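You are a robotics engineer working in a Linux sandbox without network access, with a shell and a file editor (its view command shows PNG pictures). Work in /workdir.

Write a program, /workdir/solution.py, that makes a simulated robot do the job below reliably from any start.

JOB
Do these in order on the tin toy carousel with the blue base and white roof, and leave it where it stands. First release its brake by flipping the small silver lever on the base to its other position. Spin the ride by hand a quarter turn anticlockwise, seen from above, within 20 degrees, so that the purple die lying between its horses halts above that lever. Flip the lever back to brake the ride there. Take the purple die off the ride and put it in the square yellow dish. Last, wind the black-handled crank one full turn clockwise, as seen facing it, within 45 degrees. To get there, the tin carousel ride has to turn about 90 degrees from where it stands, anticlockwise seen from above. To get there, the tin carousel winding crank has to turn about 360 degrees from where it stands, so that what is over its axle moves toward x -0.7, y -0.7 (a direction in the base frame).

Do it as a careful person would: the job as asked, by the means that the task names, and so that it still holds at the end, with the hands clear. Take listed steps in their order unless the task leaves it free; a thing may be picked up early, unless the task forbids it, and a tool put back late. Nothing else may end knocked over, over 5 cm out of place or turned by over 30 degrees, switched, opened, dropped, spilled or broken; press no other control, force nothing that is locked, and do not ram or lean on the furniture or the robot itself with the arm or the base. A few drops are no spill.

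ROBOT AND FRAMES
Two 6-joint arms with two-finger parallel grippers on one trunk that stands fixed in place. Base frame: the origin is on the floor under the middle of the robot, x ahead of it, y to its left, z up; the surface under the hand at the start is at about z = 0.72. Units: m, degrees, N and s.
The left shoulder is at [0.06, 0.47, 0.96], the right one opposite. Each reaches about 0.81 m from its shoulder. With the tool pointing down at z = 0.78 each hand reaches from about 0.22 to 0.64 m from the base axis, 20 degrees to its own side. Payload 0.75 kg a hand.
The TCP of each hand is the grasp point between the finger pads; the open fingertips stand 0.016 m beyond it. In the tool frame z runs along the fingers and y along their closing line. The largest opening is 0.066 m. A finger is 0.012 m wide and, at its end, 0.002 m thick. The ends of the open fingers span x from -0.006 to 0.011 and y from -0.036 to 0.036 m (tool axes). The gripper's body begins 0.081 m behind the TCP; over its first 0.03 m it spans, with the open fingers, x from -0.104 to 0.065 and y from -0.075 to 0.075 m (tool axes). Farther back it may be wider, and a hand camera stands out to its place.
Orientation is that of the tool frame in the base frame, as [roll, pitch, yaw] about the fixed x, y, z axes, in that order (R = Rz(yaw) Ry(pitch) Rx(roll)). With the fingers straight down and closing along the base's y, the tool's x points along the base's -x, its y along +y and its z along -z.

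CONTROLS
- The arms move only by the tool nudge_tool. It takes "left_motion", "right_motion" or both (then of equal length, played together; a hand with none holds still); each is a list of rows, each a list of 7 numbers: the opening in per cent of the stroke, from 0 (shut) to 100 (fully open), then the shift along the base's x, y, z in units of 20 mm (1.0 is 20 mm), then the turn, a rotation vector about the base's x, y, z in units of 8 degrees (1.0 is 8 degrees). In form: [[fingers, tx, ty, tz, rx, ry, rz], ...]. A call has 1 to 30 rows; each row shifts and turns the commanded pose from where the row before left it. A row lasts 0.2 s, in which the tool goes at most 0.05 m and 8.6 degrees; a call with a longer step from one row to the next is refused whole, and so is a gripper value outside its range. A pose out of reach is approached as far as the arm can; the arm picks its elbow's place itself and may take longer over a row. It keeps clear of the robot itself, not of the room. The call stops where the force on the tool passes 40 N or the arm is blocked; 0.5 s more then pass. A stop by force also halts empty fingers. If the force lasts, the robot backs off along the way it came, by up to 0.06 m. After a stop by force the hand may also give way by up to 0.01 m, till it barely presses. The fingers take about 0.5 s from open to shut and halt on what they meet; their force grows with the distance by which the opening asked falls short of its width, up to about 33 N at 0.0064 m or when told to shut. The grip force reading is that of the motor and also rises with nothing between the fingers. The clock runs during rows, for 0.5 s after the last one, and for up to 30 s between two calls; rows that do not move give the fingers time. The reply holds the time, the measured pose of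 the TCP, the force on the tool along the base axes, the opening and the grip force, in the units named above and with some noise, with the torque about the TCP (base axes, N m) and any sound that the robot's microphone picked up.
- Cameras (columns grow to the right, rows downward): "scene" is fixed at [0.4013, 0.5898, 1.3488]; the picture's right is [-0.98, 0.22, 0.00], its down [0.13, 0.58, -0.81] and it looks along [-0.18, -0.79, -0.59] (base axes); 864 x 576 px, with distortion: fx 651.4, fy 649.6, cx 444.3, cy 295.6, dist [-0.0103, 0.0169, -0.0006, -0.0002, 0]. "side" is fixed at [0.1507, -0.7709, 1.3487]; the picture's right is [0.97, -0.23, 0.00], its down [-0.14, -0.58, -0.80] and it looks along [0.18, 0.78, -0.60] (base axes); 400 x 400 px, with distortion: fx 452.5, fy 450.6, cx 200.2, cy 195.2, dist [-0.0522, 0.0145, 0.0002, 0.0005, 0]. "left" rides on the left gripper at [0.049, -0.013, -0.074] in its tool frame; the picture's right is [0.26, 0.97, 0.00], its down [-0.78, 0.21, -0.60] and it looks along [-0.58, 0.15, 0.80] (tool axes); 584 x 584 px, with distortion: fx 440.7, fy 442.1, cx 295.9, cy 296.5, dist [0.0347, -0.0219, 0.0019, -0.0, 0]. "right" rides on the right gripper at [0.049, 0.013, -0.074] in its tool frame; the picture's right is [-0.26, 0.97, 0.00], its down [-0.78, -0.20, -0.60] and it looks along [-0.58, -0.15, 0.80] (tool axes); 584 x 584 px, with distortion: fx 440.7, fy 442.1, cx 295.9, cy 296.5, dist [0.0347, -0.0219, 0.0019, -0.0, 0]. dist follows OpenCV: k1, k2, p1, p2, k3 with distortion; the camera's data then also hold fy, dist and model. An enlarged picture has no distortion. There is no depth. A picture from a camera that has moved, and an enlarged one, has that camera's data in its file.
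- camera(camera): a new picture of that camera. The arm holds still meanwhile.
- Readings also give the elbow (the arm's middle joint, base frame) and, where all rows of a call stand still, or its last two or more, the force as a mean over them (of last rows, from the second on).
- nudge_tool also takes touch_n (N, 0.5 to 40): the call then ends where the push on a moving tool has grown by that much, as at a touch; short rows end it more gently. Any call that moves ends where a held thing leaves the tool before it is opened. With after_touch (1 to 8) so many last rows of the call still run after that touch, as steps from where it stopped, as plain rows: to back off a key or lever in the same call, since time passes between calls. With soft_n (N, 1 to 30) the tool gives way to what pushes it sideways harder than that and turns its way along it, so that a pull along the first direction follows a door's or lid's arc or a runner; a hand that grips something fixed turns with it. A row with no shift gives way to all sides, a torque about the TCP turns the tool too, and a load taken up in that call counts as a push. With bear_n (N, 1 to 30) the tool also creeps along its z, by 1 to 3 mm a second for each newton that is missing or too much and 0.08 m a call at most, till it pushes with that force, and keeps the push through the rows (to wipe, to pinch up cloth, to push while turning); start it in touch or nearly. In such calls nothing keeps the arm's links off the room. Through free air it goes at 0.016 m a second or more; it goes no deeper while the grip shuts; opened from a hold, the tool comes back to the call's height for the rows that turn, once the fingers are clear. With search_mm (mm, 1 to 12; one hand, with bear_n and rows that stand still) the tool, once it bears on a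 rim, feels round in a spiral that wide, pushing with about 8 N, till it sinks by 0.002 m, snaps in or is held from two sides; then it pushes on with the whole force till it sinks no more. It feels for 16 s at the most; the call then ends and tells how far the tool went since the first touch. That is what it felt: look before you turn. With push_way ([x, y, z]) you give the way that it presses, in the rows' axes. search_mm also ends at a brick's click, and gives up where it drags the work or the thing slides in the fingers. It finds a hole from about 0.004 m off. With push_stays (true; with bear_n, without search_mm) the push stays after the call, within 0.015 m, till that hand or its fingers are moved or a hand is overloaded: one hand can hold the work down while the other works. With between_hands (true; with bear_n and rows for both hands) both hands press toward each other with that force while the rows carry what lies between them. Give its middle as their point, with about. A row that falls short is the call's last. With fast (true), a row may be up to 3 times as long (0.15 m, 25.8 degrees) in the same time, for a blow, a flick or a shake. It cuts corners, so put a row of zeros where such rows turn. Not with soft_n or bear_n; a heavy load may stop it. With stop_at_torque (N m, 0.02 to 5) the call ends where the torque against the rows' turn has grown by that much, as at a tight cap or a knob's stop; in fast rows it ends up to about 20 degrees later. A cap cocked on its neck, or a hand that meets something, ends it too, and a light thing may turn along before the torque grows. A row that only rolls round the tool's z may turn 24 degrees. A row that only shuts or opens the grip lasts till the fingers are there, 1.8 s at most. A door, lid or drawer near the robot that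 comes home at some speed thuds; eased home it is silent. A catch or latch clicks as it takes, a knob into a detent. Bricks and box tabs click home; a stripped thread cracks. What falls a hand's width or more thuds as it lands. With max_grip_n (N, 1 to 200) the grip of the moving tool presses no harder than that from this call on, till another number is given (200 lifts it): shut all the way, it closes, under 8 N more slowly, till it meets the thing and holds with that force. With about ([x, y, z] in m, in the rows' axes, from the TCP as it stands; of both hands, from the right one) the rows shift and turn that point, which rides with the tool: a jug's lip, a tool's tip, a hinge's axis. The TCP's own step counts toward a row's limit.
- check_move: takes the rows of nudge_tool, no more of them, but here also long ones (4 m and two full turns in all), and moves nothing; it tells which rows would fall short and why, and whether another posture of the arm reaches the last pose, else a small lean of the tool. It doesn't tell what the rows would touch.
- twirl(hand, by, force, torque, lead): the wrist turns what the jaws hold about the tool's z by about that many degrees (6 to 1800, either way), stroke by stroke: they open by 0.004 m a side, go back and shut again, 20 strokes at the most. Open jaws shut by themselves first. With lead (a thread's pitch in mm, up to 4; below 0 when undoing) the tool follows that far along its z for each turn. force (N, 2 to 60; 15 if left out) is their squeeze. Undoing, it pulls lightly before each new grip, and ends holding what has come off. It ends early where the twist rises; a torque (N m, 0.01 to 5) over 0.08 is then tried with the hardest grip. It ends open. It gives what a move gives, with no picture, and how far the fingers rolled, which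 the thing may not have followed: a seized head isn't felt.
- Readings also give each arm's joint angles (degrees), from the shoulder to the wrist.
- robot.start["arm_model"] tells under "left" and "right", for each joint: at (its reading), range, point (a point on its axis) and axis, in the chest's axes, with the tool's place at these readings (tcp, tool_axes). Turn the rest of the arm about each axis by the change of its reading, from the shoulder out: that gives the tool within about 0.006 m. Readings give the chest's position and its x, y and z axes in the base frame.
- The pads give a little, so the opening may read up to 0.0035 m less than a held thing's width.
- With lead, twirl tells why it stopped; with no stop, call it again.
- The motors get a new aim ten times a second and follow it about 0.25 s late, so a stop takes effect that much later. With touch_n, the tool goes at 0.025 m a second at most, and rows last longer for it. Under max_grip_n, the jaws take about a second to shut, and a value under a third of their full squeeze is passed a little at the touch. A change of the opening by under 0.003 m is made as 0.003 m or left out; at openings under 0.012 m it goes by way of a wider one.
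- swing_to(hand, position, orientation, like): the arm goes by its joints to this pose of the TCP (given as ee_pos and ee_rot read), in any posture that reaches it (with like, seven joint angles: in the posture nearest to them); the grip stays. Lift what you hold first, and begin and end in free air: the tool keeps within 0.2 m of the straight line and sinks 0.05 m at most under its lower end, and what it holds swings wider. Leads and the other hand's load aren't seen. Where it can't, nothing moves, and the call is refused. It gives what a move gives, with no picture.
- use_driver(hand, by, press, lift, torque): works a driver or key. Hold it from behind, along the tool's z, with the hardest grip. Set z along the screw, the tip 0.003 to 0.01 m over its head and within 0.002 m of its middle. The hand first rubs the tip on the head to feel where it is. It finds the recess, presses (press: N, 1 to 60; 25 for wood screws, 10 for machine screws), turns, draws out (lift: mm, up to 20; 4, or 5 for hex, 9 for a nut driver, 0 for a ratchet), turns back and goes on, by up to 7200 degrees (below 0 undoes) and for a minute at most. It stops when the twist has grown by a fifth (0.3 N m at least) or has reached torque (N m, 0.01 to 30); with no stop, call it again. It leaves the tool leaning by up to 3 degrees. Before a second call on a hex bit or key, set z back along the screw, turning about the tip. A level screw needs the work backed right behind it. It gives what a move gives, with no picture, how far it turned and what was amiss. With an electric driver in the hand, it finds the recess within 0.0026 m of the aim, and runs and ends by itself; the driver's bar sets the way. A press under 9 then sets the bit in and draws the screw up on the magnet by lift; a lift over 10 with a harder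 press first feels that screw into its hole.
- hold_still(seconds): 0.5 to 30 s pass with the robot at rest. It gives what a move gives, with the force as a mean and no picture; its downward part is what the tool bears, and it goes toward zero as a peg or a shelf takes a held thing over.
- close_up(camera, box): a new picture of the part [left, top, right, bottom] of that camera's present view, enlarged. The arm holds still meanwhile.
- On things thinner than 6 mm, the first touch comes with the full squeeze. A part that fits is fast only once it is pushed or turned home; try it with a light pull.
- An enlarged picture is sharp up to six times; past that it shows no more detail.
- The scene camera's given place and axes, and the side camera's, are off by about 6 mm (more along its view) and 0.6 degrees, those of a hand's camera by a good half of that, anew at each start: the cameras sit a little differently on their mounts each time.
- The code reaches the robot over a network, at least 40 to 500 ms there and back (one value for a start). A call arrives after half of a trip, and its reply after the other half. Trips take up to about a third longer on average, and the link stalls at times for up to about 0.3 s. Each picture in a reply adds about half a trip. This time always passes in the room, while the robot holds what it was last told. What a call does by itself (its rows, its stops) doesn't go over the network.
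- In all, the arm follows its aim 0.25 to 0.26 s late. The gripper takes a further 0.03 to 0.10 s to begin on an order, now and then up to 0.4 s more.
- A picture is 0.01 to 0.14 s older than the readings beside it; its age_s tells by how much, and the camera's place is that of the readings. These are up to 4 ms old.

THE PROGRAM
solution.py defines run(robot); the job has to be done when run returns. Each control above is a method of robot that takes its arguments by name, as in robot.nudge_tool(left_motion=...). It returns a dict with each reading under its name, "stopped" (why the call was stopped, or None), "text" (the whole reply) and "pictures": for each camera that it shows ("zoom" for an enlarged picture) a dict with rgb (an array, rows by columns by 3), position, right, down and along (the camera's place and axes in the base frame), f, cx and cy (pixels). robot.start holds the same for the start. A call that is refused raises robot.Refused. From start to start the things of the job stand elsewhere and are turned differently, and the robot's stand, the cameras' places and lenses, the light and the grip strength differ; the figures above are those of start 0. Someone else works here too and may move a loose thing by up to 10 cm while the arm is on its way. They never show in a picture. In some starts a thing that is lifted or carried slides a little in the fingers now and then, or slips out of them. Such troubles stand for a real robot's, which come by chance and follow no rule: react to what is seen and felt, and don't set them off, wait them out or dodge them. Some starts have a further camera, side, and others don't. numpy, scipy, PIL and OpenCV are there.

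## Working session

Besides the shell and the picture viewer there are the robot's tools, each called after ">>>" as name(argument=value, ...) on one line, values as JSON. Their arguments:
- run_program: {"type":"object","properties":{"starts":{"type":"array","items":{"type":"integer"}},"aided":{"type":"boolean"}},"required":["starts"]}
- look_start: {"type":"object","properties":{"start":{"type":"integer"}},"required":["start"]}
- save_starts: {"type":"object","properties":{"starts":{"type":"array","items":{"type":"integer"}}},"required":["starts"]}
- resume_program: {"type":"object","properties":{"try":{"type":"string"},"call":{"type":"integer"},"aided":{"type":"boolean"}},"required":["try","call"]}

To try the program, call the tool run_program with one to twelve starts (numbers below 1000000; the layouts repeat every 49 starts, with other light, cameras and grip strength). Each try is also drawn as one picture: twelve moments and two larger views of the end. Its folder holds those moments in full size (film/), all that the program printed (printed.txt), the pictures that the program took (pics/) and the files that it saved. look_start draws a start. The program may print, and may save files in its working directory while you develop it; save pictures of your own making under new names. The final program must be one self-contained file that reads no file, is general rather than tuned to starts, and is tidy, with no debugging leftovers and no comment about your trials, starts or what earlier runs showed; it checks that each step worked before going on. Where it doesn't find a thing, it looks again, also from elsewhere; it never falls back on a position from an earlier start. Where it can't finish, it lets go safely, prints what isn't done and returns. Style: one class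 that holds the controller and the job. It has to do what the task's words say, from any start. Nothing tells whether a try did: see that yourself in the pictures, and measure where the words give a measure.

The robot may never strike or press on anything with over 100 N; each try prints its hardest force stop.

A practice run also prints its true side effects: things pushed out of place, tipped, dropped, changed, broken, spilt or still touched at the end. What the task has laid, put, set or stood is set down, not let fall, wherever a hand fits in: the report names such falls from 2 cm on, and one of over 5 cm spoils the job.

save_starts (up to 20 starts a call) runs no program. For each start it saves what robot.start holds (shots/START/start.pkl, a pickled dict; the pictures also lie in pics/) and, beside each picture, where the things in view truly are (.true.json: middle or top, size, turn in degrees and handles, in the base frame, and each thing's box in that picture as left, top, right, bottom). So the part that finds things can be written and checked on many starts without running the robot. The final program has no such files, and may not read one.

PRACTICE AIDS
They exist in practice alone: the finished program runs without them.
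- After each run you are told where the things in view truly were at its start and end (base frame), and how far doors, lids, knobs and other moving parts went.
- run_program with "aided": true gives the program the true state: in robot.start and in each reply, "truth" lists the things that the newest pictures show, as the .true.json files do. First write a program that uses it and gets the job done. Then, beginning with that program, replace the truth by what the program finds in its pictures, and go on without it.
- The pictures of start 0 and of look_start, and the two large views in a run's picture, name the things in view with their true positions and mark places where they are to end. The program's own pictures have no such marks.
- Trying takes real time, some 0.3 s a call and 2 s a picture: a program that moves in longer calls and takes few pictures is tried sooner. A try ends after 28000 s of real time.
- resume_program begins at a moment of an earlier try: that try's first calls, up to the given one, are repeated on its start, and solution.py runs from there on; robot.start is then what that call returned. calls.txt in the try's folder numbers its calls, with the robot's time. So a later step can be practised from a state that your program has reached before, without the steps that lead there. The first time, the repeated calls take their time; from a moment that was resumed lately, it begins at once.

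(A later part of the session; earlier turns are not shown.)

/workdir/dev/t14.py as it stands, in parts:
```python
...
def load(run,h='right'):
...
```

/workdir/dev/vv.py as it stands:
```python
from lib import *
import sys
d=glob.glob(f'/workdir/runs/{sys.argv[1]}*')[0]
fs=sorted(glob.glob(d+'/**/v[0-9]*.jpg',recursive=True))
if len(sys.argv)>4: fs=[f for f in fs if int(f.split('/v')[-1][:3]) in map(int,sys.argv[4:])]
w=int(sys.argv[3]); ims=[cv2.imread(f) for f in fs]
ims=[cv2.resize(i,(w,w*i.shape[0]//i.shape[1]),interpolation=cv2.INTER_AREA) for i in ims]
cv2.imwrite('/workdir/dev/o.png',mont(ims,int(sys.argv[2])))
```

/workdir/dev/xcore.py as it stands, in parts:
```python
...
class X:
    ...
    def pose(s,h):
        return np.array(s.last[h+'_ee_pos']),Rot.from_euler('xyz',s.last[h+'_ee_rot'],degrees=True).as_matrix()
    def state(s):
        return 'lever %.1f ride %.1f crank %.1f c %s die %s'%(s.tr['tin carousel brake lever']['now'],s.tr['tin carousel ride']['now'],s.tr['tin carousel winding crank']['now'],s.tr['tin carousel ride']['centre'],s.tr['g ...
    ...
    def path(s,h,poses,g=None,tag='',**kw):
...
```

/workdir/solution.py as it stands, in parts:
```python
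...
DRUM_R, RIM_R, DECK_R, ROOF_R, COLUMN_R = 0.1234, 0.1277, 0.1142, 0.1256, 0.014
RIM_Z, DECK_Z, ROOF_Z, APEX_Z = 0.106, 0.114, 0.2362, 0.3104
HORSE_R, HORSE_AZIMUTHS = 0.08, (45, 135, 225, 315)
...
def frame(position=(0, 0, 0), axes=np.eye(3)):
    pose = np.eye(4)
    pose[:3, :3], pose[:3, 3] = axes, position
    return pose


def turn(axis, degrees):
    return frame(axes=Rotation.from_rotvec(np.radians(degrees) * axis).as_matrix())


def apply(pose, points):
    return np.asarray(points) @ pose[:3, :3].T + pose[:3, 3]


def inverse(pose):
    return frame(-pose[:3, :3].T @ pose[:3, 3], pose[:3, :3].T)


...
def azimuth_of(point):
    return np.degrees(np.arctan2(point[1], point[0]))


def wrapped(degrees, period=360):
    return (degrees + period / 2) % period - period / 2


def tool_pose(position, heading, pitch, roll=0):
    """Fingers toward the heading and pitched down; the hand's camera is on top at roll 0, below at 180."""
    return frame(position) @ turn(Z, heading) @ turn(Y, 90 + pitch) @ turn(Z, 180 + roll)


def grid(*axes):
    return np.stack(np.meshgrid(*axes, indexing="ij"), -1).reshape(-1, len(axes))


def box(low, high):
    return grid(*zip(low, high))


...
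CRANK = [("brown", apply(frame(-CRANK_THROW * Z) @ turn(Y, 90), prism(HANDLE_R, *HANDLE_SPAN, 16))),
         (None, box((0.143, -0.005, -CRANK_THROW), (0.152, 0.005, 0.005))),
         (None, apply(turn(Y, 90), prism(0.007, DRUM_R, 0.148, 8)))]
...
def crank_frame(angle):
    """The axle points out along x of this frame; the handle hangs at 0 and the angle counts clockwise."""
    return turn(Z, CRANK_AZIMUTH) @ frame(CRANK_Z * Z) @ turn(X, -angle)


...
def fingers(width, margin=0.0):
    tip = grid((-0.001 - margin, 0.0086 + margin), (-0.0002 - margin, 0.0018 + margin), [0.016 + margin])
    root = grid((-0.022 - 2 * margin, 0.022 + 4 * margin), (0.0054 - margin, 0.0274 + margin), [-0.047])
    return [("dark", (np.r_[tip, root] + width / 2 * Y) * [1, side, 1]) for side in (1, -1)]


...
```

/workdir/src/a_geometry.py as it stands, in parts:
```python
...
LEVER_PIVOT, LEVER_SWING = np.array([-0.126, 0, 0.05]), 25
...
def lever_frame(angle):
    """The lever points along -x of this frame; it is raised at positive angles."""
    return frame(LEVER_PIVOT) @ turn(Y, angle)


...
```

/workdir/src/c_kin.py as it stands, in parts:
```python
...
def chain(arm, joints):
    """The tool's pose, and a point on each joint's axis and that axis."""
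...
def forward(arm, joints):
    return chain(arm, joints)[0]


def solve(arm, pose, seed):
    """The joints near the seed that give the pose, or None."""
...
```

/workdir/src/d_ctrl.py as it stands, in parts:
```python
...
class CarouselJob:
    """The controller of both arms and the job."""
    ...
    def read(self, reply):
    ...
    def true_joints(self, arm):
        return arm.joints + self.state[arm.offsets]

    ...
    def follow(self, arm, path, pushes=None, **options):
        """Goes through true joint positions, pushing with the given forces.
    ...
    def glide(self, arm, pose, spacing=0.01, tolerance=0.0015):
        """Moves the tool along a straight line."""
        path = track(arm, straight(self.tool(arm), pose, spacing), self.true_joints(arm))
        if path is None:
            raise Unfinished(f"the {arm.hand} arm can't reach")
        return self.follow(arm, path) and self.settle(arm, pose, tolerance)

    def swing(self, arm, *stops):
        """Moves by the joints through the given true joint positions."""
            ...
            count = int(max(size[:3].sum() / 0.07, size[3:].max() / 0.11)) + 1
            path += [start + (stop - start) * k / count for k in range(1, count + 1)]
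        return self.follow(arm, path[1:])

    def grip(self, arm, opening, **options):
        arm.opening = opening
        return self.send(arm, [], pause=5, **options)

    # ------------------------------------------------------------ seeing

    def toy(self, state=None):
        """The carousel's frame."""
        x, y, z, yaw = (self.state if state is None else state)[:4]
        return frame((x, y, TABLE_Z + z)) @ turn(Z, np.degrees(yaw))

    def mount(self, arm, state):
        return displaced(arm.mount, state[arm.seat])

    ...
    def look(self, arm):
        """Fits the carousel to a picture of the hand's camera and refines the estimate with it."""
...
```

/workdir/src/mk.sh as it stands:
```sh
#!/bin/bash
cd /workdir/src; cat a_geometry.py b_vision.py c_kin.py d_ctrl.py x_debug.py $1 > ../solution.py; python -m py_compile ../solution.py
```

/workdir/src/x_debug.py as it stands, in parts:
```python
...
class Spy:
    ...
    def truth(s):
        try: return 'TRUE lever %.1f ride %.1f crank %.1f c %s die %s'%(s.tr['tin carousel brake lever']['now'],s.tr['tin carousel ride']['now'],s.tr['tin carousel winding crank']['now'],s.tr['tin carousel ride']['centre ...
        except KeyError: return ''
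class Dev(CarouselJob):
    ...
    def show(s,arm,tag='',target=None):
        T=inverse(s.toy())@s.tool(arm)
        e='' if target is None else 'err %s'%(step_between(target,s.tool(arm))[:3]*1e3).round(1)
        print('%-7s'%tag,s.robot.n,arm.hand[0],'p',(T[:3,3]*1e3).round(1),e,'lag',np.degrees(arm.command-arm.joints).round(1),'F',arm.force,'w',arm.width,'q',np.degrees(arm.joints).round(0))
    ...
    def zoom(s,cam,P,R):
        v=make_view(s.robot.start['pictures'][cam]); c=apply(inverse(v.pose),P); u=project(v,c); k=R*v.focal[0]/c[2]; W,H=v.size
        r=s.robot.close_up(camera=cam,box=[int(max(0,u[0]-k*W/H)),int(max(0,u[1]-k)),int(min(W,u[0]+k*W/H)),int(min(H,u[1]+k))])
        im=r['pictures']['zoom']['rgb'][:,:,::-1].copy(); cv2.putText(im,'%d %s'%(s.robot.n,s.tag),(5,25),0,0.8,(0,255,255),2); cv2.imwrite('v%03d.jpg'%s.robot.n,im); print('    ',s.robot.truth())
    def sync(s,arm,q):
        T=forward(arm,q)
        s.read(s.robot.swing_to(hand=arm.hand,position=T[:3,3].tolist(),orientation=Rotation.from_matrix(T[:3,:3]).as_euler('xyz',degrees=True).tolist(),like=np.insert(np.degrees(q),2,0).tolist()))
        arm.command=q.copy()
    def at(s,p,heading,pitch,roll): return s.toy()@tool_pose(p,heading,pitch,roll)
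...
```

```bash
cd /workdir/src; cat >> c_kin.py <<'E'
def postures(arm, pose):
    """The sets of joints, elbow up, that give the pose."""
    wrist = apply(pose, -0.2 * Z) - arm.points[1]
    found = []
    for bend in (1, -1):
        seed = np.array([np.arctan2(wrist[1], wrist[0]) * arm.axes[0, 2], 0.3, 1.7, 0, bend, 0])
        for _ in range(2):
            tool, _, axes = chain(arm, seed)
            seed[3] += bend * 0 + signed_angle(tool[:3, 2], pose[:3, 2], axes[3])
            tool, _, axes = chain(arm, seed)
            seed[5] += signed_angle(tool[:3, 0], pose[:3, 0], axes[5])
        joints = solve(arm, pose, np.radians(wrapped(np.degrees(seed))))
        if joints is not None and not any(np.abs(joints - other).max() < 0.01 for other in found):
            found.append(joints)
    return found


def signed_angle(first, second, axis):
    return np.arctan2(np.cross(first, second) @ axis, first @ second - (first @ axis) * (second @ axis))


# ---------------------------------------------------------------- clearance

def shell(low, high, spacing=0.012):
    """Points on the faces of a box."""
    points = grid(*[np.linspace(a, b, int((b - a) / spacing) + 2) for a, b in zip(low, high)])
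    return points[(np.isclose(points, low) | np.isclose(points, high)).any(1)]


HAND_BODY = np.r_[shell((-0.025, -0.075, -0.105), (0.025, 0.075, -0.078)),
                  shell((-0.104, -0.025, -0.125), (-0.025, 0.025, -0.085)),
                  shell((0.025, -0.03, -0.1), (0.066, 0.03, -0.07)),
                  shell((-0.04, -0.035, -0.2), (0.03, 0.035, -0.105), 0.02)]


def finger_points(width):
    """Points on the edges of both fingers."""
    back = np.linspace(0, 0.094, 20)
    xs = [np.interp(back, (0, 0.063), ends) for ends in ((-0.004, -0.028), (0.003, 0), (0.01, 0.028))]
    ys = [width / 2 + np.interp(back, (0, 0.063), ends) for ends in ((0, 0), (0.002, 0.0274))]
    return np.concatenate([np.c_[x, side * y, 0.016 - back] for x in xs for y in ys for side in (1, -1)])


def box_distance(points, low, high):
    beyond = np.maximum(np.array(low) - points, points - np.array(high))
    return np.linalg.norm(beyond.clip(0), axis=-1) + beyond.max(-1).clip(None, 0)


def carousel_distance(points, crank):
    """Distances from the drum, the column, the roof and the crank; points in the carousel's frame."""
    section = np.c_[np.hypot(points[:, 0], points[:, 1]), points[:, 2]]
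    cone = np.maximum((section - (ROOF_R, 0.2518)) @ (0.46, 0.89), box_distance(section, (-1, ROOF_Z), (ROOF_R, 0.32)))
    parts = [box_distance(section, (-1, -1), (DRUM_R, RIM_Z)), box_distance(section, (-1, 0.1), (RIM_R, RIM_Z)),
             box_distance(section, (-1, 0), (DECK_R, DECK_Z)), box_distance(section, (-1, 0), (COLUMN_R, ROOF_Z)), cone]
    if crank is not None:
        local = apply(inverse(crank_frame(crank)), points)
        parts += [box_distance(local, corners.min(0), corners.max(0)) for _, corners in CRANK]
    return np.min(parts, 0)


def horse_distance(points, ride):
    """Distances from the horses with their feet and poles; points in the carousel's frame."""
    parts = []
    for azimuth in HORSE_AZIMUTHS:
        local = apply(inverse(turn(Z, ride + azimuth) @ frame(HORSE_R * X)), points)
        section = np.c_[np.hypot(local[:, 0], local[:, 1]), local[:, 2]]
        parts += [box_distance(section, (-1, 0), (0.02, 0.12)), box_distance(section, (-1, 0), (0.002, ROOF_Z)),
                  box_distance(local, (-0.009, -0.021, 0), (0.009, 0.025, 0.168)),
                  box_distance(local, (-0.007, -0.036, 0.168), (0.007, -0.008, 0.193))]
    return np.min(parts, 0)


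E
python - <<'E'
s=open('/workdir/src/d_ctrl.py').read()
s=s.replace('''    # ------------------------------------------------------------ seeing
''','''    def room(self, arm, joints, width=None, crank=True):
        """The least distances of the hand's body with the arm, and of the fingers, from what stands about."""
        tool, points, _ = chain(arm, joints)
        links = np.r_[np.linspace(points[1], points[2], 4)[2:], np.linspace(points[2], points[4], 12)]
        tips = finger_points(arm.opening if width is None else width)
        points = np.r_[links, apply(tool, np.r_[HAND_BODY, tips])]
        local = apply(inverse(self.toy()), points)
        distance = np.min([local[:, 2], box_distance(points, (-1, -1, 0), (0.185, 1, 0.83)),
                           carousel_distance(local, self.crank if crank else None),
                           horse_distance(local, self.ride)], 0)
        distance[:len(links)] -= 0.04
        return distance[:-len(tips)].min(), distance[-len(tips):].min()

    # ------------------------------------------------------------ seeing
''')
open('/workdir/src/d_ctrl.py','w').write(s)
E
./mk.sh e6.py; cat > ../dev/t15.py <<'E'
import sys,pickle,time; sys.path.insert(0,'/workdir')
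from solution import *
st=pickle.load(open('/workdir/shots/0/start.pkl','rb')); j=CarouselJob(SimpleNamespace(start=st)); R=j.arms['right']
for c in ((.47,-.1),(.47,.1),(.52,0),(.57,-.1),(.57,.1)):
    j.state[:2]=c; print(c); t=time.time()
    for roll in (90,-90):
      for pitch in (20,25,30,35):
        s=''
        for hd in (20,30,40,50,60,70):
            T=j.toy()@tool_pose([-.145,0,.035],hd,pitch,roll); T=T@frame([-.003,0,-.002]); T[:3,3]+=T[:3,1]*np.sign(T[2,1])*.01
            P=postures(R,T)
            if not P: s+='        --         '; continue
            q=min(P,key=lambda q:abs(q[3])+abs(q[5])); b,f=j.room(R,q,.02); s+=' |%3d%3d q%4d%4d%4d'%(b*1e3,f*1e3,*np.degrees(q[3:]))
        print('%3d'%roll,pitch,s)
print(time.time()-t)
E
python ../dev/t15.py
```

```text
(0.47, -0.1)
 90 20  |-36  0 q  58 -63-101 |-36  0 q  42 -63 -96 |-36  1 q  25 -65 -92 |-21  3 q   8 -66 -90 |-14  6 q  -8 -66 -89 | -3  8 q -26 -65 -87
 90 25  |-24 -1 q  59 -56-104 |-20  0 q  43 -56 -98 |-21  0 q  25 -57 -94 |-20  2 q-171  58  88 |-13  5 q  -9 -58 -88 | -2  6 q -26 -57 -85
 90 30  |-14 -2 q  62 -50-108 |-15 -1 q  44 -49-101 |-18  0 q-153  49  83 |-17  2 q-171  49  88 |-11  5 q  -9 -49 -88 | -1  3 q -27 -49 -83
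 90 35  | -2 -3 q  65 -43-113 |-11 -2 q-132  41  74 |-14  0 q-151  41  80 |-14  1 q-170  40  87 | -8  3 q  -9 -40 -87 | -5  0 q -29 -41 -81
-90 20  |-36  0 q  57 -63  79 |-36  0 q  41 -64  84 |-36  1 q  24 -65  87 |-16  3 q   6 -66  89 |  1  5 q -10 -66  90 |  0  5 q -27 -65  92
-90 25  |-20 -1 q  58 -56  76 |-20  0 q  41 -56  82 |-19  0 q  24 -57  86 | -6  2 q   6 -58  89 |  9  5 q 169  58 -88 | -2  1 q -28 -57  94
-90 30  |-14 -2 q  60 -50  72 | -7 -1 q  43 -49  79 | -5  0 q  25 -49  84 |  4  2 q   7 -49  88 |  4  3 q 169  49 -87 | -5 -1 q 150  49 -83
-90 35  | -1 -3 q  64 -43  67 | -1 -2 q  45 -41  75 |  8  0 q  26 -41  81 | 16  1 q   7 -40  87 |  3  0 q 168  40 -86 | -7 -2 q 149  41 -80
(0.47, 0.1)
 90 20  |-36  0 q -94  54  38 |-36  0 q-108  47  47 |-36  1 q  53 -42-121 |-21  3 q  33 -38-109 |-14  6 q  11 -37 -96 | -3  8 q -10 -37 -84
 90 25  |-24 -1 q -88  51  33 |-20  0 q-102  43  41 |-21  0 q-120  36  52 |-20  2 q  38 -32-114 |-13  5 q-166  29  81 | -2  6 q -11 -29 -82
 90 30  |-14 -2 q -81  48  26 |-15 -1 q -94  39  33 |-18  0 q-111  31  43 |-17  2 q-133  25  57 |-11  5 q-162  22  77 | -1  3 q -14 -21 -79
 90 35  | -2 -3 q -73  46  19 |-11 -2 q -84  36  23 |-14  0 q -99  27  30 |-14  1 q-120  19  44 | -8  3 q-155  14  70 | -5  0 q -21 -14 -73
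-90 20  |-36  0 q  84 -54  40 |-36  0 q  69 -47  49 |-36  1 q  52 -42  59 |-16  3 q  32 -38  71 |  1  5 q  10 -37  83 |  0  5 q -11 -37  96
-90 25  |-20 -1 q  90 -50  34 |-20  0 q  76 -42  42 |-19  0 q  58 -36  53 | -6  2 q  36 -32  66 |  9  5 q  12 -29  82 | -2  1 q 166  29 -81
-90 30  |-14 -2 q  96 -47  28 | -7 -1 q  83 -38  35 | -5  0 q  66 -31  44 |  4  2 q  44 -25  59 |  4  3 q  15 -21  79 | -5 -1 q 163  21 -77
-90 35  | -1 -3 q 104 -45  20 | -1 -2 q  93 -35  25 |  8  0 q  78 -26  32 | 16  1 q  56 -19  46 |  3  0 q  21 -14  72 | -7 -2 q 155  14 -70
(0.52, 0)
 90 20  |-25  0 q-113  53  59 |-12  0 q  49 -50-111 |  1  1 q  31 -48-103 |  1  3 q  12 -47 -95 |  1  6 q  -6 -47 -87 |  1  8 q -25 -48 -79
 90 25  |-11 -1 q-109  47  55 | -1  0 q  53 -43-115 |  9  0 q  33 -41-106 |  9  2 q-166  40  83 |  8  5 q  -7 -40 -86 | -1  6 q -27 -40 -77
 90 30  |  4 -2 q-103  42  49 |  7 -1 q-121  37  58 | 18  0 q-142  33  69 | 16  2 q-164  32  81 |  3  5 q  -8 -32 -85 | -1  3 q -31 -33 -73
 90 35  | 21 -3 q -96  38  41 | 24 -2 q-113  31  50 | 22  0 q-135  26  62 | 10  1 q-161  24  78 |  2  3 q  -9 -23 -83 | -5  0 q -36 -26 -67
-90 20  |-23  0 q  64 -53  60 | -9  0 q  47 -50  69 |  1  1 q  29 -48  77 |  1  3 q  11 -47  85 |  1  5 q  -7 -47  93 |  0  5 q -26 -48 101
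-90 25  | -9 -1 q  69 -47  56 |  1  0 q  51 -43  65 |  9  0 q  32 -41  74 |  9  2 q  11 -40  84 |  9  5 q 171  39 -85 | -2  1 q -29 -40 103
-90 30  |  6 -2 q  74 -42  50 | 14 -1 q  56 -37  59 | 18  0 q  36 -34  70 | 18  2 q  13 -32  82 |  4  3 q 170  32 -84 | -5 -1 q 147  33 -72
-90 35  | 23 -3 q  81 -37  42 | 27 -2 q  64 -31  51 | 27  0 q  42 -26  63 | 18  1 q  16 -24  79 |  3  0 q 168  23 -82 | -7 -2 q 141  26 -65
(0.57, -0.1)
 90 20  |  1  0 q  45 -55-104 |  1  0 q  27 -55 -98 |  1  1 q  10 -55 -92 |  1  3 q  -7 -55 -88 |  1  6 q -25 -55 -82 |  1  8 q -42 -55 -76
 90 25  |  9 -1 q  47 -48-107 |  9  0 q  29 -47-100 |  9  0 q-169  47  86 |  9  2 q  -7 -47 -87 |  8  5 q -26 -47 -80 | -1  6 q -44 -48 -73
 90 30  | 18 -2 q-128  41  67 | 18 -1 q-148  40  76 | 18  0 q-168  39  85 | 16  2 q  -8 -39 -86 |  3  5 q -28 -40 -78 | -1  3 q -48 -41 -69
 90 35  | 27 -3 q-123  35  61 | 27 -2 q-144  32  72 | 22  0 q-166  31  83 | 10  1 q  -9 -31 -85 |  2  3 q -32 -32 -74 | -5  0 q -53 -35 -63
-90 20  |  1  0 q  44 -55  76 |  1  0 q  26 -55  82 |  1  1 q   8 -55  87 |  1  3 q  -8 -55  92 |  1  5 q -26 -55  97 |  0  5 q -44 -55 103
-90 25  |  9 -1 q  46 -48  73 |  9  0 q  28 -47  80 |  9  0 q   9 -47  86 |  9  2 q 170  47 -86 |  9  5 q -28 -47  99 | -2  1 q -46 -48 107
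-90 30  | 18 -2 q  49 -42  68 | 18 -1 q  30 -40  77 | 18  0 q  10 -39  85 | 18  2 q 169  39 -85 |  4  3 q 149  39 -77 | -5 -1 q 130  41 -68
-90 35  | 27 -3 q  54 -35  62 | 27 -2 q  33 -32  73 | 27  0 q  11 -31  84 | 18  1 q 168  30 -84 |  3  0 q 145  32 -72 | -7 -2 q 124  35 -62
(0.57, 0.1)
 90 20         --          |  1  0 q-113  38  43 |  1  1 q  45 -32-122 |  1  3 q  20 -28-104 |  1  6 q  -6 -28 -85 |  1  8 q -32 -30 -66
 90 25  |  9 -1 q -88  43  24 |  9  0 q-104  33  34 |  9  0 q-125  26  48 |  9  2 q-153  21  69 |  8  5 q  -8 -20 -83 | -1  6 q -40 -23 -59
 90 30  | 18 -2 q -79  41  15 | 18 -1 q -92  30  22 | 18  0 q-111  21  34 | 16  2 q-142  14  58 |  3  5 q -12 -12 -79 | -1  3 q -53 -17 -45
 90 35  | 27 -3 q -69  40   5 | 27 -2 q -77  29   8 | 22  0 q -89  18  13 | 10  1 q-113   8  29 |  2  3 q -29  -5 -62 | -5  0 q -79 -13 -20
-90 20  |  1  0 q  81 -45  33 |  1  0 q  65 -38  44 |  1  1 q  44 -32  58 |  1  3 q  19 -28  76 |  1  5 q  -8 -28  95 |  0  5 q -34 -30 114
-90 25  |  9 -1 q  89 -42  26 |  9  0 q  74 -33  35 |  9  0 q  52 -26  50 |  9  2 q  24 -21  71 |  9  5 q 169  20 -82 | -2  1 q -42 -23 122
-90 30  | 18 -2 q  98 -40  17 | 18 -1 q  85 -30  24 | 18  0 q  66 -21  36 | 18  2 q  34 -14  60 |  4  3 q 164  12 -76 | -5 -1 q 123  17 -43
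-90 35  | 27 -3 q 109 -39   6 | 27 -2 q 100 -28   9 | 27  0 q  88 -18  15 | 18  1 q  63  -8  32 |  3  0 q 143   5 -55 | -7 -2 q  98  13 -18
0.23559975624084473
```

```bash
cd /workdir/src; cat > e7.py <<'E'
def exp(j):
    c=j.robot.tr['tin carousel ride']['centre']; j.state[:2]=c[:2]
    R,L=j.arms['right'],j.arms['left']
    for a in (L,R): j.sync(a,j.PARK)
    W=.028; R.opening=W
    def hook(angle,side,back=0): # side -1: lower pad under the lever, 0 centred, 1: upper pad on top
        T=j.at(apply(lever_frame(angle),[-.021,0,0]),40,31,-90); up=np.sign(T[2,1])
        return T@frame([-.003,-up*side*(W/2-.006),-.002-back])
    T=frame([0,0,.06])@hook(-25,0,.1)
    q=[q for q in postures(R,T) if q[4]>0][0]
    q1=q.copy(); q1[1]-=.4
    j.swing(R,q1,q); j.show(R,'view',T); j.look(R)
    for sg in (1,-1):
        T=hook(-25*sg,0,.045 if sg>0 else 0); print(j.glide(R,T)); j.show(R,'pre',T); j.look(R)
        T=hook(-25*sg,0); print(j.glide(R,T,.005)); j.show(R,'at',T); j.look(R)
        j.zoom('scene',apply(j.toy(),LEVER_PIVOT),.1)
        z0=hook(0,-sg)[2,3]
        for k in range(0,13):
            now=np.degrees(np.arcsin(np.clip((j.tool(R)[2,3]-z0)/.021,-1,1)))
            a=np.clip(now+sg*8,-25,25); T=hook(a,-sg)
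            j.follow(R,[solve(R,T,j.true_joints(R))],pushes=[(j.toy()@lever_frame(a))[:3,2]*sg*k*2]); j.show(R,'F%d'%(2*k),T); print('    ',round(now,1),j.robot.truth())
            if abs(j.robot.tr['tin carousel brake lever']['now']-25-25*sg)<8: break
        j.follow(R,[j.true_joints(R)],pushes=[np.zeros(3)]); j.show(R,'rest',T)
        j.lever=25*sg
    j.glide(R,hook(-25,0))
    T=hook(-25,0,.06); print(j.glide(R,T)); j.show(R,'back',T); j.look(R)
E
./mk.sh e7.py
```

```text
(no output)
```

>>> run_program(starts=[0], aided=true)

```text
start 0: the program crashed; ended at 4 s after 2 calls; force stops 0; side effects: none; picture: runs/010_start0/film.png
truly, at the start (base frame, m): tin carousel brake lever middle [0.38, 0.001, 0.763], turned to -0.0 degrees (shut 0.0, open 50.0); tin carousel ride middle [0.52, 0.0, 0.95], turned to 0.0 degrees (shut 0.0, open 360.0); game die middle [0.524, 0.049, 0.843], turned -129.0 degrees; finished badge dish middle [0.428, -0.324, 0.732], turned -7.0 degrees; tin carousel winding crank middle [0.404, 0.116, 0.744], turned to -0.0 degrees (shut 0.0, open 360.0); tin carousel middle [0.52, 0.0, 0.773], turned -135.0 degrees
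truly, at the end (base frame, m): tin carousel brake lever middle [0.38, 0.001, 0.763], turned to -0.0 degrees (shut 0.0, open 50.0); tin carousel ride middle [0.52, 0.0, 0.95], turned to 0.0 degrees (shut 0.0, open 360.0); game die middle [0.524, 0.049, 0.843], turned -129.0 degrees; finished badge dish middle [0.428, -0.324, 0.732], turned -7.0 degrees; tin carousel winding crank middle [0.404, 0.116, 0.744], turned to -0.0 degrees (shut 0.0, open 360.0); toy truck middle [0.33, -0.56, 0.733], turned -140.0 degrees
truly, parts that move: tin carousel brake lever turns from 0 (shut) to 50 (open) degrees: -0 at the start, -0 to -0 on the way, -0 at the end; tin carousel ride turns from 0 (shut) to 360 (open) degrees: 0 at the start, 0 to 0 on the way, 0 at the end; tin carousel winding crank turns from 0 (shut) to 360 (open) degrees: -0 at the start, -0 to -0 on the way, -0 at the end
Traceback (most recent call last):
  File "solution.py", line 667, in run
    try: exp(j)
         ~~~^^^
  File "solution.py", line 678, in exp
    q=[q for q in postures(R,T) if q[4]>0][0]
      ~~~~~~~~~~~~~~~~~~~~~~~~~~~~~~~~~~~~^^^
IndexError: list index out of range
```

```bash
cd /workdir/dev; cut -c1-140 ../runs/010_start0/printed.txt | head -40; python vv.py 010 4 450
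```

```text
Traceback (most recent call last):
  File "solution.py", line 667, in run
    try: exp(j)
         ~~~^^^
  File "solution.py", line 678, in exp
    q=[q for q in postures(R,T) if q[4]>0][0]
      ~~~~~~~~~~~~~~~~~~~~~~~~~~~~~~~~~~~~^^^
IndexError: list index out of rangeTraceback (most recent call last):
  File "/workdir/dev/vv.py", line 8, in <module>
    cv2.imwrite('/workdir/dev/o.png',mont(ims,int(sys.argv[2])))
                                     ~~~~^^^^^^^^^^^^^^^^^^^^^^
  File "/workdir/dev/lib.py", line 39, in mont
    H=max(i.shape[0] for i in ims); W=max(i.shape[1] for i in ims)
ValueError: max() iterable argument is empty
```

View /workdir/dev/o.png

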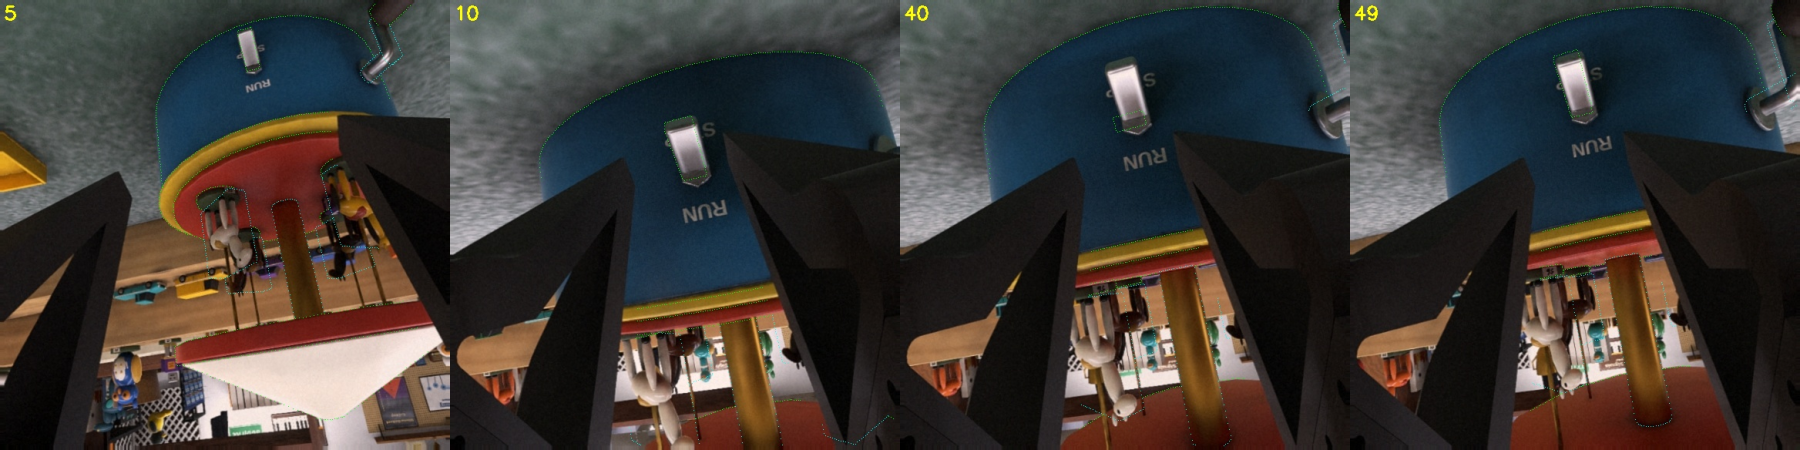

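```bash
cd /workdir/src; python - <<'E'
s=open('c_kin.py').read()
a=s.index('def postures'); b=s.index('def signed_angle')
s=s[:a]+'''def postures(arm, pose):
    """The sets of joints, elbow up, that give the pose: one for each way of bending the wrist."""
    wrist = apply(pose @ inverse(arm.tool), arm.points[4])
    joints = np.array([np.radians(azimuth_of(wrist - arm.points[1])) * arm.axes[0, 2], 0.3, 1.7, 0, 0, 0])
    for _ in range(8):
        _, points, axes = chain(arm, joints)
        slopes = np.cross(axes[:3], points[4] - points[:3]).T
        joints[:3] += np.linalg.lstsq(slopes, wrist - points[4], rcond=None)[0].clip(-0.5, 0.5)
    if np.linalg.norm(wrist - points[4]) > 0.002:
        return []
    bend = np.arccos(np.clip(forward(arm, joints)[:3, 2] @ pose[:3, 2], -1, 1))
    found = []
    for way in (1, -1):
        seed = np.r_[joints[:3], 0, way * bend, 0]
        for joint, tool_axis in ((3, 2), (5, 0)):
            tool, _, axes = chain(arm, seed)
            seed[joint] = signed_angle(tool[:3, tool_axis], pose[:3, tool_axis], axes[joint])
        found.append(solve(arm, pose, seed))
    return [joints for joints in found if joints is not None]


'''+s[b:]
open('c_kin.py','w').write(s)
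E
./mk.sh e7.py; cat > ../dev/t16.py <<'E'
import sys,pickle,time; sys.path.insert(0,'/workdir')
from solution import *
st=pickle.load(open('/workdir/shots/0/start.pkl','rb')); j=CarouselJob(SimpleNamespace(start=st)); R=j.arms['right']
j.state[:2]=.52,0
def hook(angle,side,back=0,W=.028):
    T=j.toy()@tool_pose(apply(lever_frame(angle),[-.021,0,0]),40,31,-90); up=np.sign(T[2,1])
    return T@frame([-.003,-up*side*(W/2-.006),-.002-back])
for T in (frame([0,0,.06])@hook(-25,0,.1),hook(-25,0)):
    for q in postures(R,T): print(np.degrees(q).round(),j.room(R,q))
for q in postures(R,frame([0,0,.06])@hook(-25,0,.1)):
    q1=q.copy(); q1[1]-=.4
    print([np.round(j.room(R,x),3) for x in np.linspace(j.PARK,q1,8)],[np.round(j.room(R,x),3) for x in np.linspace(q1,q,4)])
E
python ../dev/t16.py
```

```text
[  69.   19.  126. -129.   32. -121.] (np.float64(0.032779792044832376), np.float64(0.04520786738667161))
[ 68.  19. 126.  51. -32.  59.] (np.float64(0.032779798005274065), np.float64(0.04520787306356068))
[  63.   46.  105. -143.   33. -110.] (np.float64(0.01804053624455082), np.float64(-0.005045063652381512))
[ 63.  46. 105.  37. -33.  70.] (np.float64(0.018040540032630337), np.float64(-0.005045068455384799))
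[array([0.288, 0.277]), array([0.291, 0.262]), array([0.239, 0.281]), array([0.204, 0.266]), array([0.174, 0.214]), array([0.168, 0.159]), array([0.138, 0.115]), array([0.158, 0.09 ])] [array([0.158, 0.09 ]), array([0.132, 0.079]), array([0.08, 0.06]), array([0.033, 0.045])]
[array([0.288, 0.277]), array([0.29 , 0.248]), array([0.255, 0.17 ]), array([0.214, 0.142]), array([0.18 , 0.104]), array([0.154, 0.093]), array([0.151, 0.09 ]), array([0.158, 0.09 ])] [array([0.158, 0.09 ]), array([0.132, 0.079]), array([0.08, 0.06]), array([0.033, 0.045])]
```

```bash
cd /workdir/src; sed -i 's/W=.028/W=.022/; s/\[-.021,0,0\]),40,31,-90/[-.023,0,0]),50,30,-90/; s/-.002-back/-.003-back/; s/z0)\/.021/z0)\/.023/' e7.py; ./mk.sh e7.py; sed -i 's/W=.028/W=.022/; s/\[-.021,0,0\]),40,31,-90/[-.023,0,0]),50,30,-90/; s/-.002-back/-.003-back/' ../dev/t16.py; python ../dev/t16.py | head -4
```

```text
[  61.   18.  131. -160.   30. -102.] (np.float64(0.042973277023334755), np.float64(0.05652801923844082))
[ 61.  18. 131.  20. -30.  78.] (np.float64(0.04297328036543635), np.float64(0.05652802744276933))
[  59.   45.  108. -166.   34.  -97.] (np.float64(0.015827897739276953), np.float64(0.0008405066970589153))
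[ 59.  45. 108.  14. -34.  83.] (np.float64(0.015827902010242756), np.float64(0.00084049732442526))
```

>>> run_program(starts=[0], aided=true)

```text
start 0: the program ran to its end; ended at 69 s after 50 calls; force stops 0; side effects: none; picture: runs/011_start0/film.png
truly, at the start (base frame, m): tin carousel brake lever middle [0.38, 0.001, 0.763], turned to -0.0 degrees (shut 0.0, open 50.0); tin carousel ride middle [0.52, 0.0, 0.95], turned to 0.0 degrees (shut 0.0, open 360.0); game die middle [0.524, 0.049, 0.843], turned -129.0 degrees; finished badge dish middle [0.428, -0.324, 0.732], turned -7.0 degrees; tin carousel winding crank middle [0.404, 0.116, 0.744], turned to -0.0 degrees (shut 0.0, open 360.0); tin carousel middle [0.52, 0.0, 0.773], turned -135.0 degrees
truly, at the end (base frame, m): tin carousel brake lever middle [0.381, 0.001, 0.763], turned to 0.0 degrees (shut 0.0, open 50.0); tin carousel ride middle [0.521, 0.0, 0.95], turned to -0.0 degrees (shut 0.0, open 360.0); game die middle [0.525, 0.049, 0.843], turned -129.0 degrees; finished badge dish middle [0.428, -0.324, 0.732], turned -7.0 degrees; tin carousel winding crank middle [0.405, 0.116, 0.744], turned to -0.0 degrees (shut 0.0, open 360.0); tin carousel middle [0.521, 0.0, 0.773], turned -135.0 degrees; toy car middle [0.78, -0.055, 0.835], turned 4.0 degrees
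truly, parts that move: tin carousel brake lever turns from 0 (shut) to 50 (open) degrees: -0 at the start, -0 to 50 on the way, 0 at the end; tin carousel ride turns from 0 (shut) to 360 (open) degrees: 0 at the start, 0 to 0 on the way, -0 at the end; tin carousel winding crank turns from 0 (shut) to 360 (open) degrees: -0 at the start, -0 to -0 on the way, -0 at the end
ride 0.0 crank -0.0 c [0.521, 0.001] die [0.526, 0.05, 0.843]
   EXTRA 22 {'heard': 'click'}
rest    22 r p [-145.     5.    68.5] err [ 1.5  7.  16.3] lag [ 0.  -1.5 -0.5  0.3  0.1 -0.3] F [-0.8 -2.3 -1.9] w 0.0225 q [  61.   43.  107. -167.   32.  -99.]
False
pre     27 r p [-146.3   -2.4   61.6] err [-0.1  1.5  0.4] lag [ 0.1 -2.7  0.5  0.5  0.3 -0.4] F [  4.8  10.9 -12.2] w 0.0225 q [  61.   43.  108. -167.   30.  -99.]
look 28 r  match 0.62 hits 74 jump [ 0.3  0.1 -0.1] [0.1 0.  0. ] ride -0.8 TRUE lever 50.0 ride 0.0 crank -0.0 c [0.521, 0.001] die [0.526, 0.05, 0.843]
True
at      32 r p [-147.2   -4.    60.3] err [-1.  -0.1 -0.9] lag [-0.1 -2.4 -0.6 -0.5  0.2  0. ] F [ 2.1  0.6 -8. ] w 0.0225 q [  61.   43.  108. -166.   30.  -99.]
look 33 r  match 0.60 hits 74 jump [ 0.3  0.  -0.2] [ 0.1 -0.   0.1] ride -0.8 TRUE lever 50.0 ride 0.0 crank -0.0 c [0.521, 0.001] die [0.526, 0.05, 0.843]
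     TRUE lever 50.0 ride 0.0 crank -0.0 c [0.521, 0.001] die [0.526, 0.05, 0.843]
F0      35 r p [-148.2   -5.9   58.6] err [-0.4 -0.1  1.7] lag [ 0.  -0.1 -0.3  0.3 -0.4 -0.3] F [1.1 3.3 3.5] w 0.0225 q [  61.   43.  109. -167.   32.  -99.]
     34.4 TRUE lever 49.7 ride 0.0 crank -0.0 c [0.521, 0.001] die [0.526, 0.05, 0.843]
F2      36 r p [-148.2   -5.6   57. ] err [0.2 0.2 1.3] lag [ 0.2  0.2 -0.4  0.3 -0.6 -0.3] F [-5.  -9.5 10.4] w 0.023 q [  61.   43.  108. -167.   32.  -99.]
     29.8 TRUE lever 47.5 ride 0.0 crank -0.0 c [0.521, 0.001] die [0.526, 0.05, 0.843]
F4      37 r p [-148.8   -5.8   55.6] err [0.2 0.1 1.6] lag [ 0.2  0.7 -0.2  0.1 -0.7 -0.4] F [-1.8 -6.9 14. ] w 0.0238 q [  61.   43.  108. -166.   32.  -99.]
     25.3 TRUE lever 45.0 ride 0.0 crank -0.0 c [0.521, 0.001] die [0.526, 0.05, 0.843]
   EXTRA 38 {'heard': 'click'}
F6      38 r p [-154.9   -5.7   44.4] err [-5.6  0.2 -8.1] lag [-0.1  0.2  0.1  0.5 -0.3 -0.1] F [-1.1  0.3  7.2] w 0.023 q [  61.   45.  108. -167.   32.  -99.]
     21.5 TRUE lever -0.0 ride -0.0 crank -0.0 c [0.521, 0.001] die [0.526, 0.05, 0.843]
rest    39 r p [-155.2   -5.7   44.2] err [-5.9  0.2 -8.3] lag [-0.2 -0.3  0.1 -0.3  0.   0.3] F [ 0.1 -0.1  2.5] w 0.023 q [  62.   45.  108. -167.   32. -100.]
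False
back    49 r p [-176.3  -45.4   73.1] err [ 3.3 -1.6  1.3] lag [-0.2 -2.3 -0.6 -0.1 -0.1  0. ] F [-1.8 -1.3 -7.6] w 0.0225 q [  62.   36.  121. -166.   37.  -98.]
look 50 r  match 0.79 hits 114 jump [-0.5 -0.7  0.1] [0.1 0.  0.2] ride -0.9 TRUE lever 0.0 ride -0.0 crank -0.0 c [0.521, 0.0] die [0.525, 0.049, 0.843]
```

```bash
cd /workdir/dev; cut -c1-140 ../runs/011_start0/printed.txt | head -30; python vv.py 011 4 450
```

```text
view    4 r p [-202.   -72.9  147.6] err [-0.1 -2.6 -4.2] lag [ 0.4 -0.3 -0.3  0.4 -0.  -0.7] F [1.4 0.1 5.7] w 0.0225 q [  61.   18.  131. 
look 5 r  match 0.90 hits 187 jump [ 16.7 -14.2   2.8] [ 1.4  0.9 -3.7] ride -0.8 TRUE lever -0.0 ride 0.0 crank -0.0 c [0.52, 0.0] die [0.5
True
pre     7 r p [-171.   -33.3   63.6] err [ 0.3  0.5 -0.7] lag [-0.1 -0.4  0.2 -0.1  0.5 -0.1] F [3.  4.3 3.9] w 0.0225 q [  62.   39.  117. 
look 8 r  match 0.74 hits 102 jump [-0.7 -0.8  1.2] [ 0.3 -0.   0.2] ride -0.8 TRUE lever -0.0 ride 0.0 crank -0.0 c [0.52, 0.0] die [0.524,
False
at      13 r p [-147.1   -1.9   42.6] err [-0.9  2.1  0.9] lag [-0.5 -0.1  0.3 -0.   0.   0.3] F [2.9 5.7 5.9] w 0.0225 q [  61.   46.  107.
look 14 r  match 0.67 hits 53 jump [ 0.1  0.2 -0.2] [0.1 0.  0. ] ride -0.8 TRUE lever -0.0 ride 0.0 crank 0.0 c [0.52, 0.0] die [0.524, 0.0
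     TRUE lever -0.0 ride 0.0 crank 0.0 c [0.52, 0.0] die [0.524, 0.049, 0.843]
F0      16 r p [-147.1   -2.    42.7] err [-2.5 -0.  -3.4] lag [-0.6 -2.1 -0.6  0.3 -0.1 -0.1] F [-4.1 -3.3 -7. ] w 0.0225 q [  61.   46.  1
     -35.7 TRUE lever -0.0 ride 0.0 crank 0.0 c [0.52, 0.0] die [0.524, 0.049, 0.843]
F2      17 r p [-145.1   -2.7   44.4] err [-0.5 -0.7 -1.7] lag [-0.1 -2.2 -0.7  0.   0.6 -0.1] F [-3.9 -3.1 -9. ] w 0.0225 q [  61.   45.  1
     -34.7 TRUE lever -0.0 ride 0.0 crank 0.0 c [0.52, 0.0] die [0.524, 0.049, 0.843]
F4      18 r p [-146.2   -1.5   48.1] err [-1.   0.5  0.8] lag [ 0.2 -2.3 -0.2  0.1  0.8 -0.2] F [  4.9   9.3 -11.7] w 0.0227 q [  61.   45.
     -29.7 TRUE lever 0.7 ride 0.0 crank 0.0 c [0.52, 0.0] die [0.524, 0.049, 0.843]
F6      19 r p [-146.5   -1.3   48.5] err [-0.2  0.7 -2.7] lag [ 0.1 -3.5 -0.1  0.   0.3 -0.2] F [  7.2  13.2 -17.7] w 0.023 q [  61.   45. 
     -19.6 TRUE lever 2.1 ride 0.0 crank -0.0 c [0.52, 0.0] die [0.524, 0.049, 0.843]
F8      20 r p [-146.7   -1.3   49. ] err [-0.3  0.7 -2.6] lag [-0.  -3.9 -0.4  0.3  0.5 -0.6] F [  2.7   7.  -21.1] w 0.0232 q [  61.   45.
     -18.6 TRUE lever 3.1 ride 0.0 crank -0.0 c [0.52, 0.0] die [0.524, 0.049, 0.843]
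F10     21 r p [-145.9    4.    64.9] err [ 0.6  6.  12.7] lag [-0.  -2.8 -0.6  0.5  0.4 -0.7] F [ 1.3  3.2 -8.9] w 0.0225 q [  61.   43.  1
     -17.2 TRUE lever 44.6 ride 0.0 crank -0.0 c [0.521, 0.001] die [0.526, 0.05, 0.843]
   EXTRA 22 {'heard': 'click'}
rest    22 r p [-145.     5.    68.5] err [ 1.5  7.  16.3] lag [ 0.  -1.5 -0.5  0.3  0.1 -0.3] F [-0.8 -2.3 -1.9] w 0.0225 q [  61.   43.  1
False
pre     27 r p [-146.3   -2.4   61.6] err [-0.1  1.5  0.4] lag [ 0.1 -2.7  0.5  0.5  0.3 -0.4] F [  4.8  10.9 -12.2] w 0.0225 q [  61.   43.
look 28 r  match 0.62 hits 74 jump [ 0.3  0.1 -0.1] [0.1 0.  0. ] ride -0.8 TRUE lever 50.0 ride 0.0 crank -0.0 c [0.521, 0.001] die [0.526,
True
at      32 r p [-147.2   -4.    60.3] err [-1.  -0.1 -0.9] lag [-0.1 -2.4 -0.6 -0.5  0.2  0. ] F [ 2.1  0.6 -8. ] w 0.0225 q [  61.   43.  1
look 33 r  match 0.60 hits 74 jump [ 0.3  0.  -0.2] [ 0.1 -0.   0.1] ride -0.8 TRUE lever 50.0 ride 0.0 crank -0.0 c [0.521, 0.001] die [0.5
     TRUE lever 50.0 ride 0.0 crank -0.0 c [0.521, 0.001] die [0.526, 0.05, 0.843]
```

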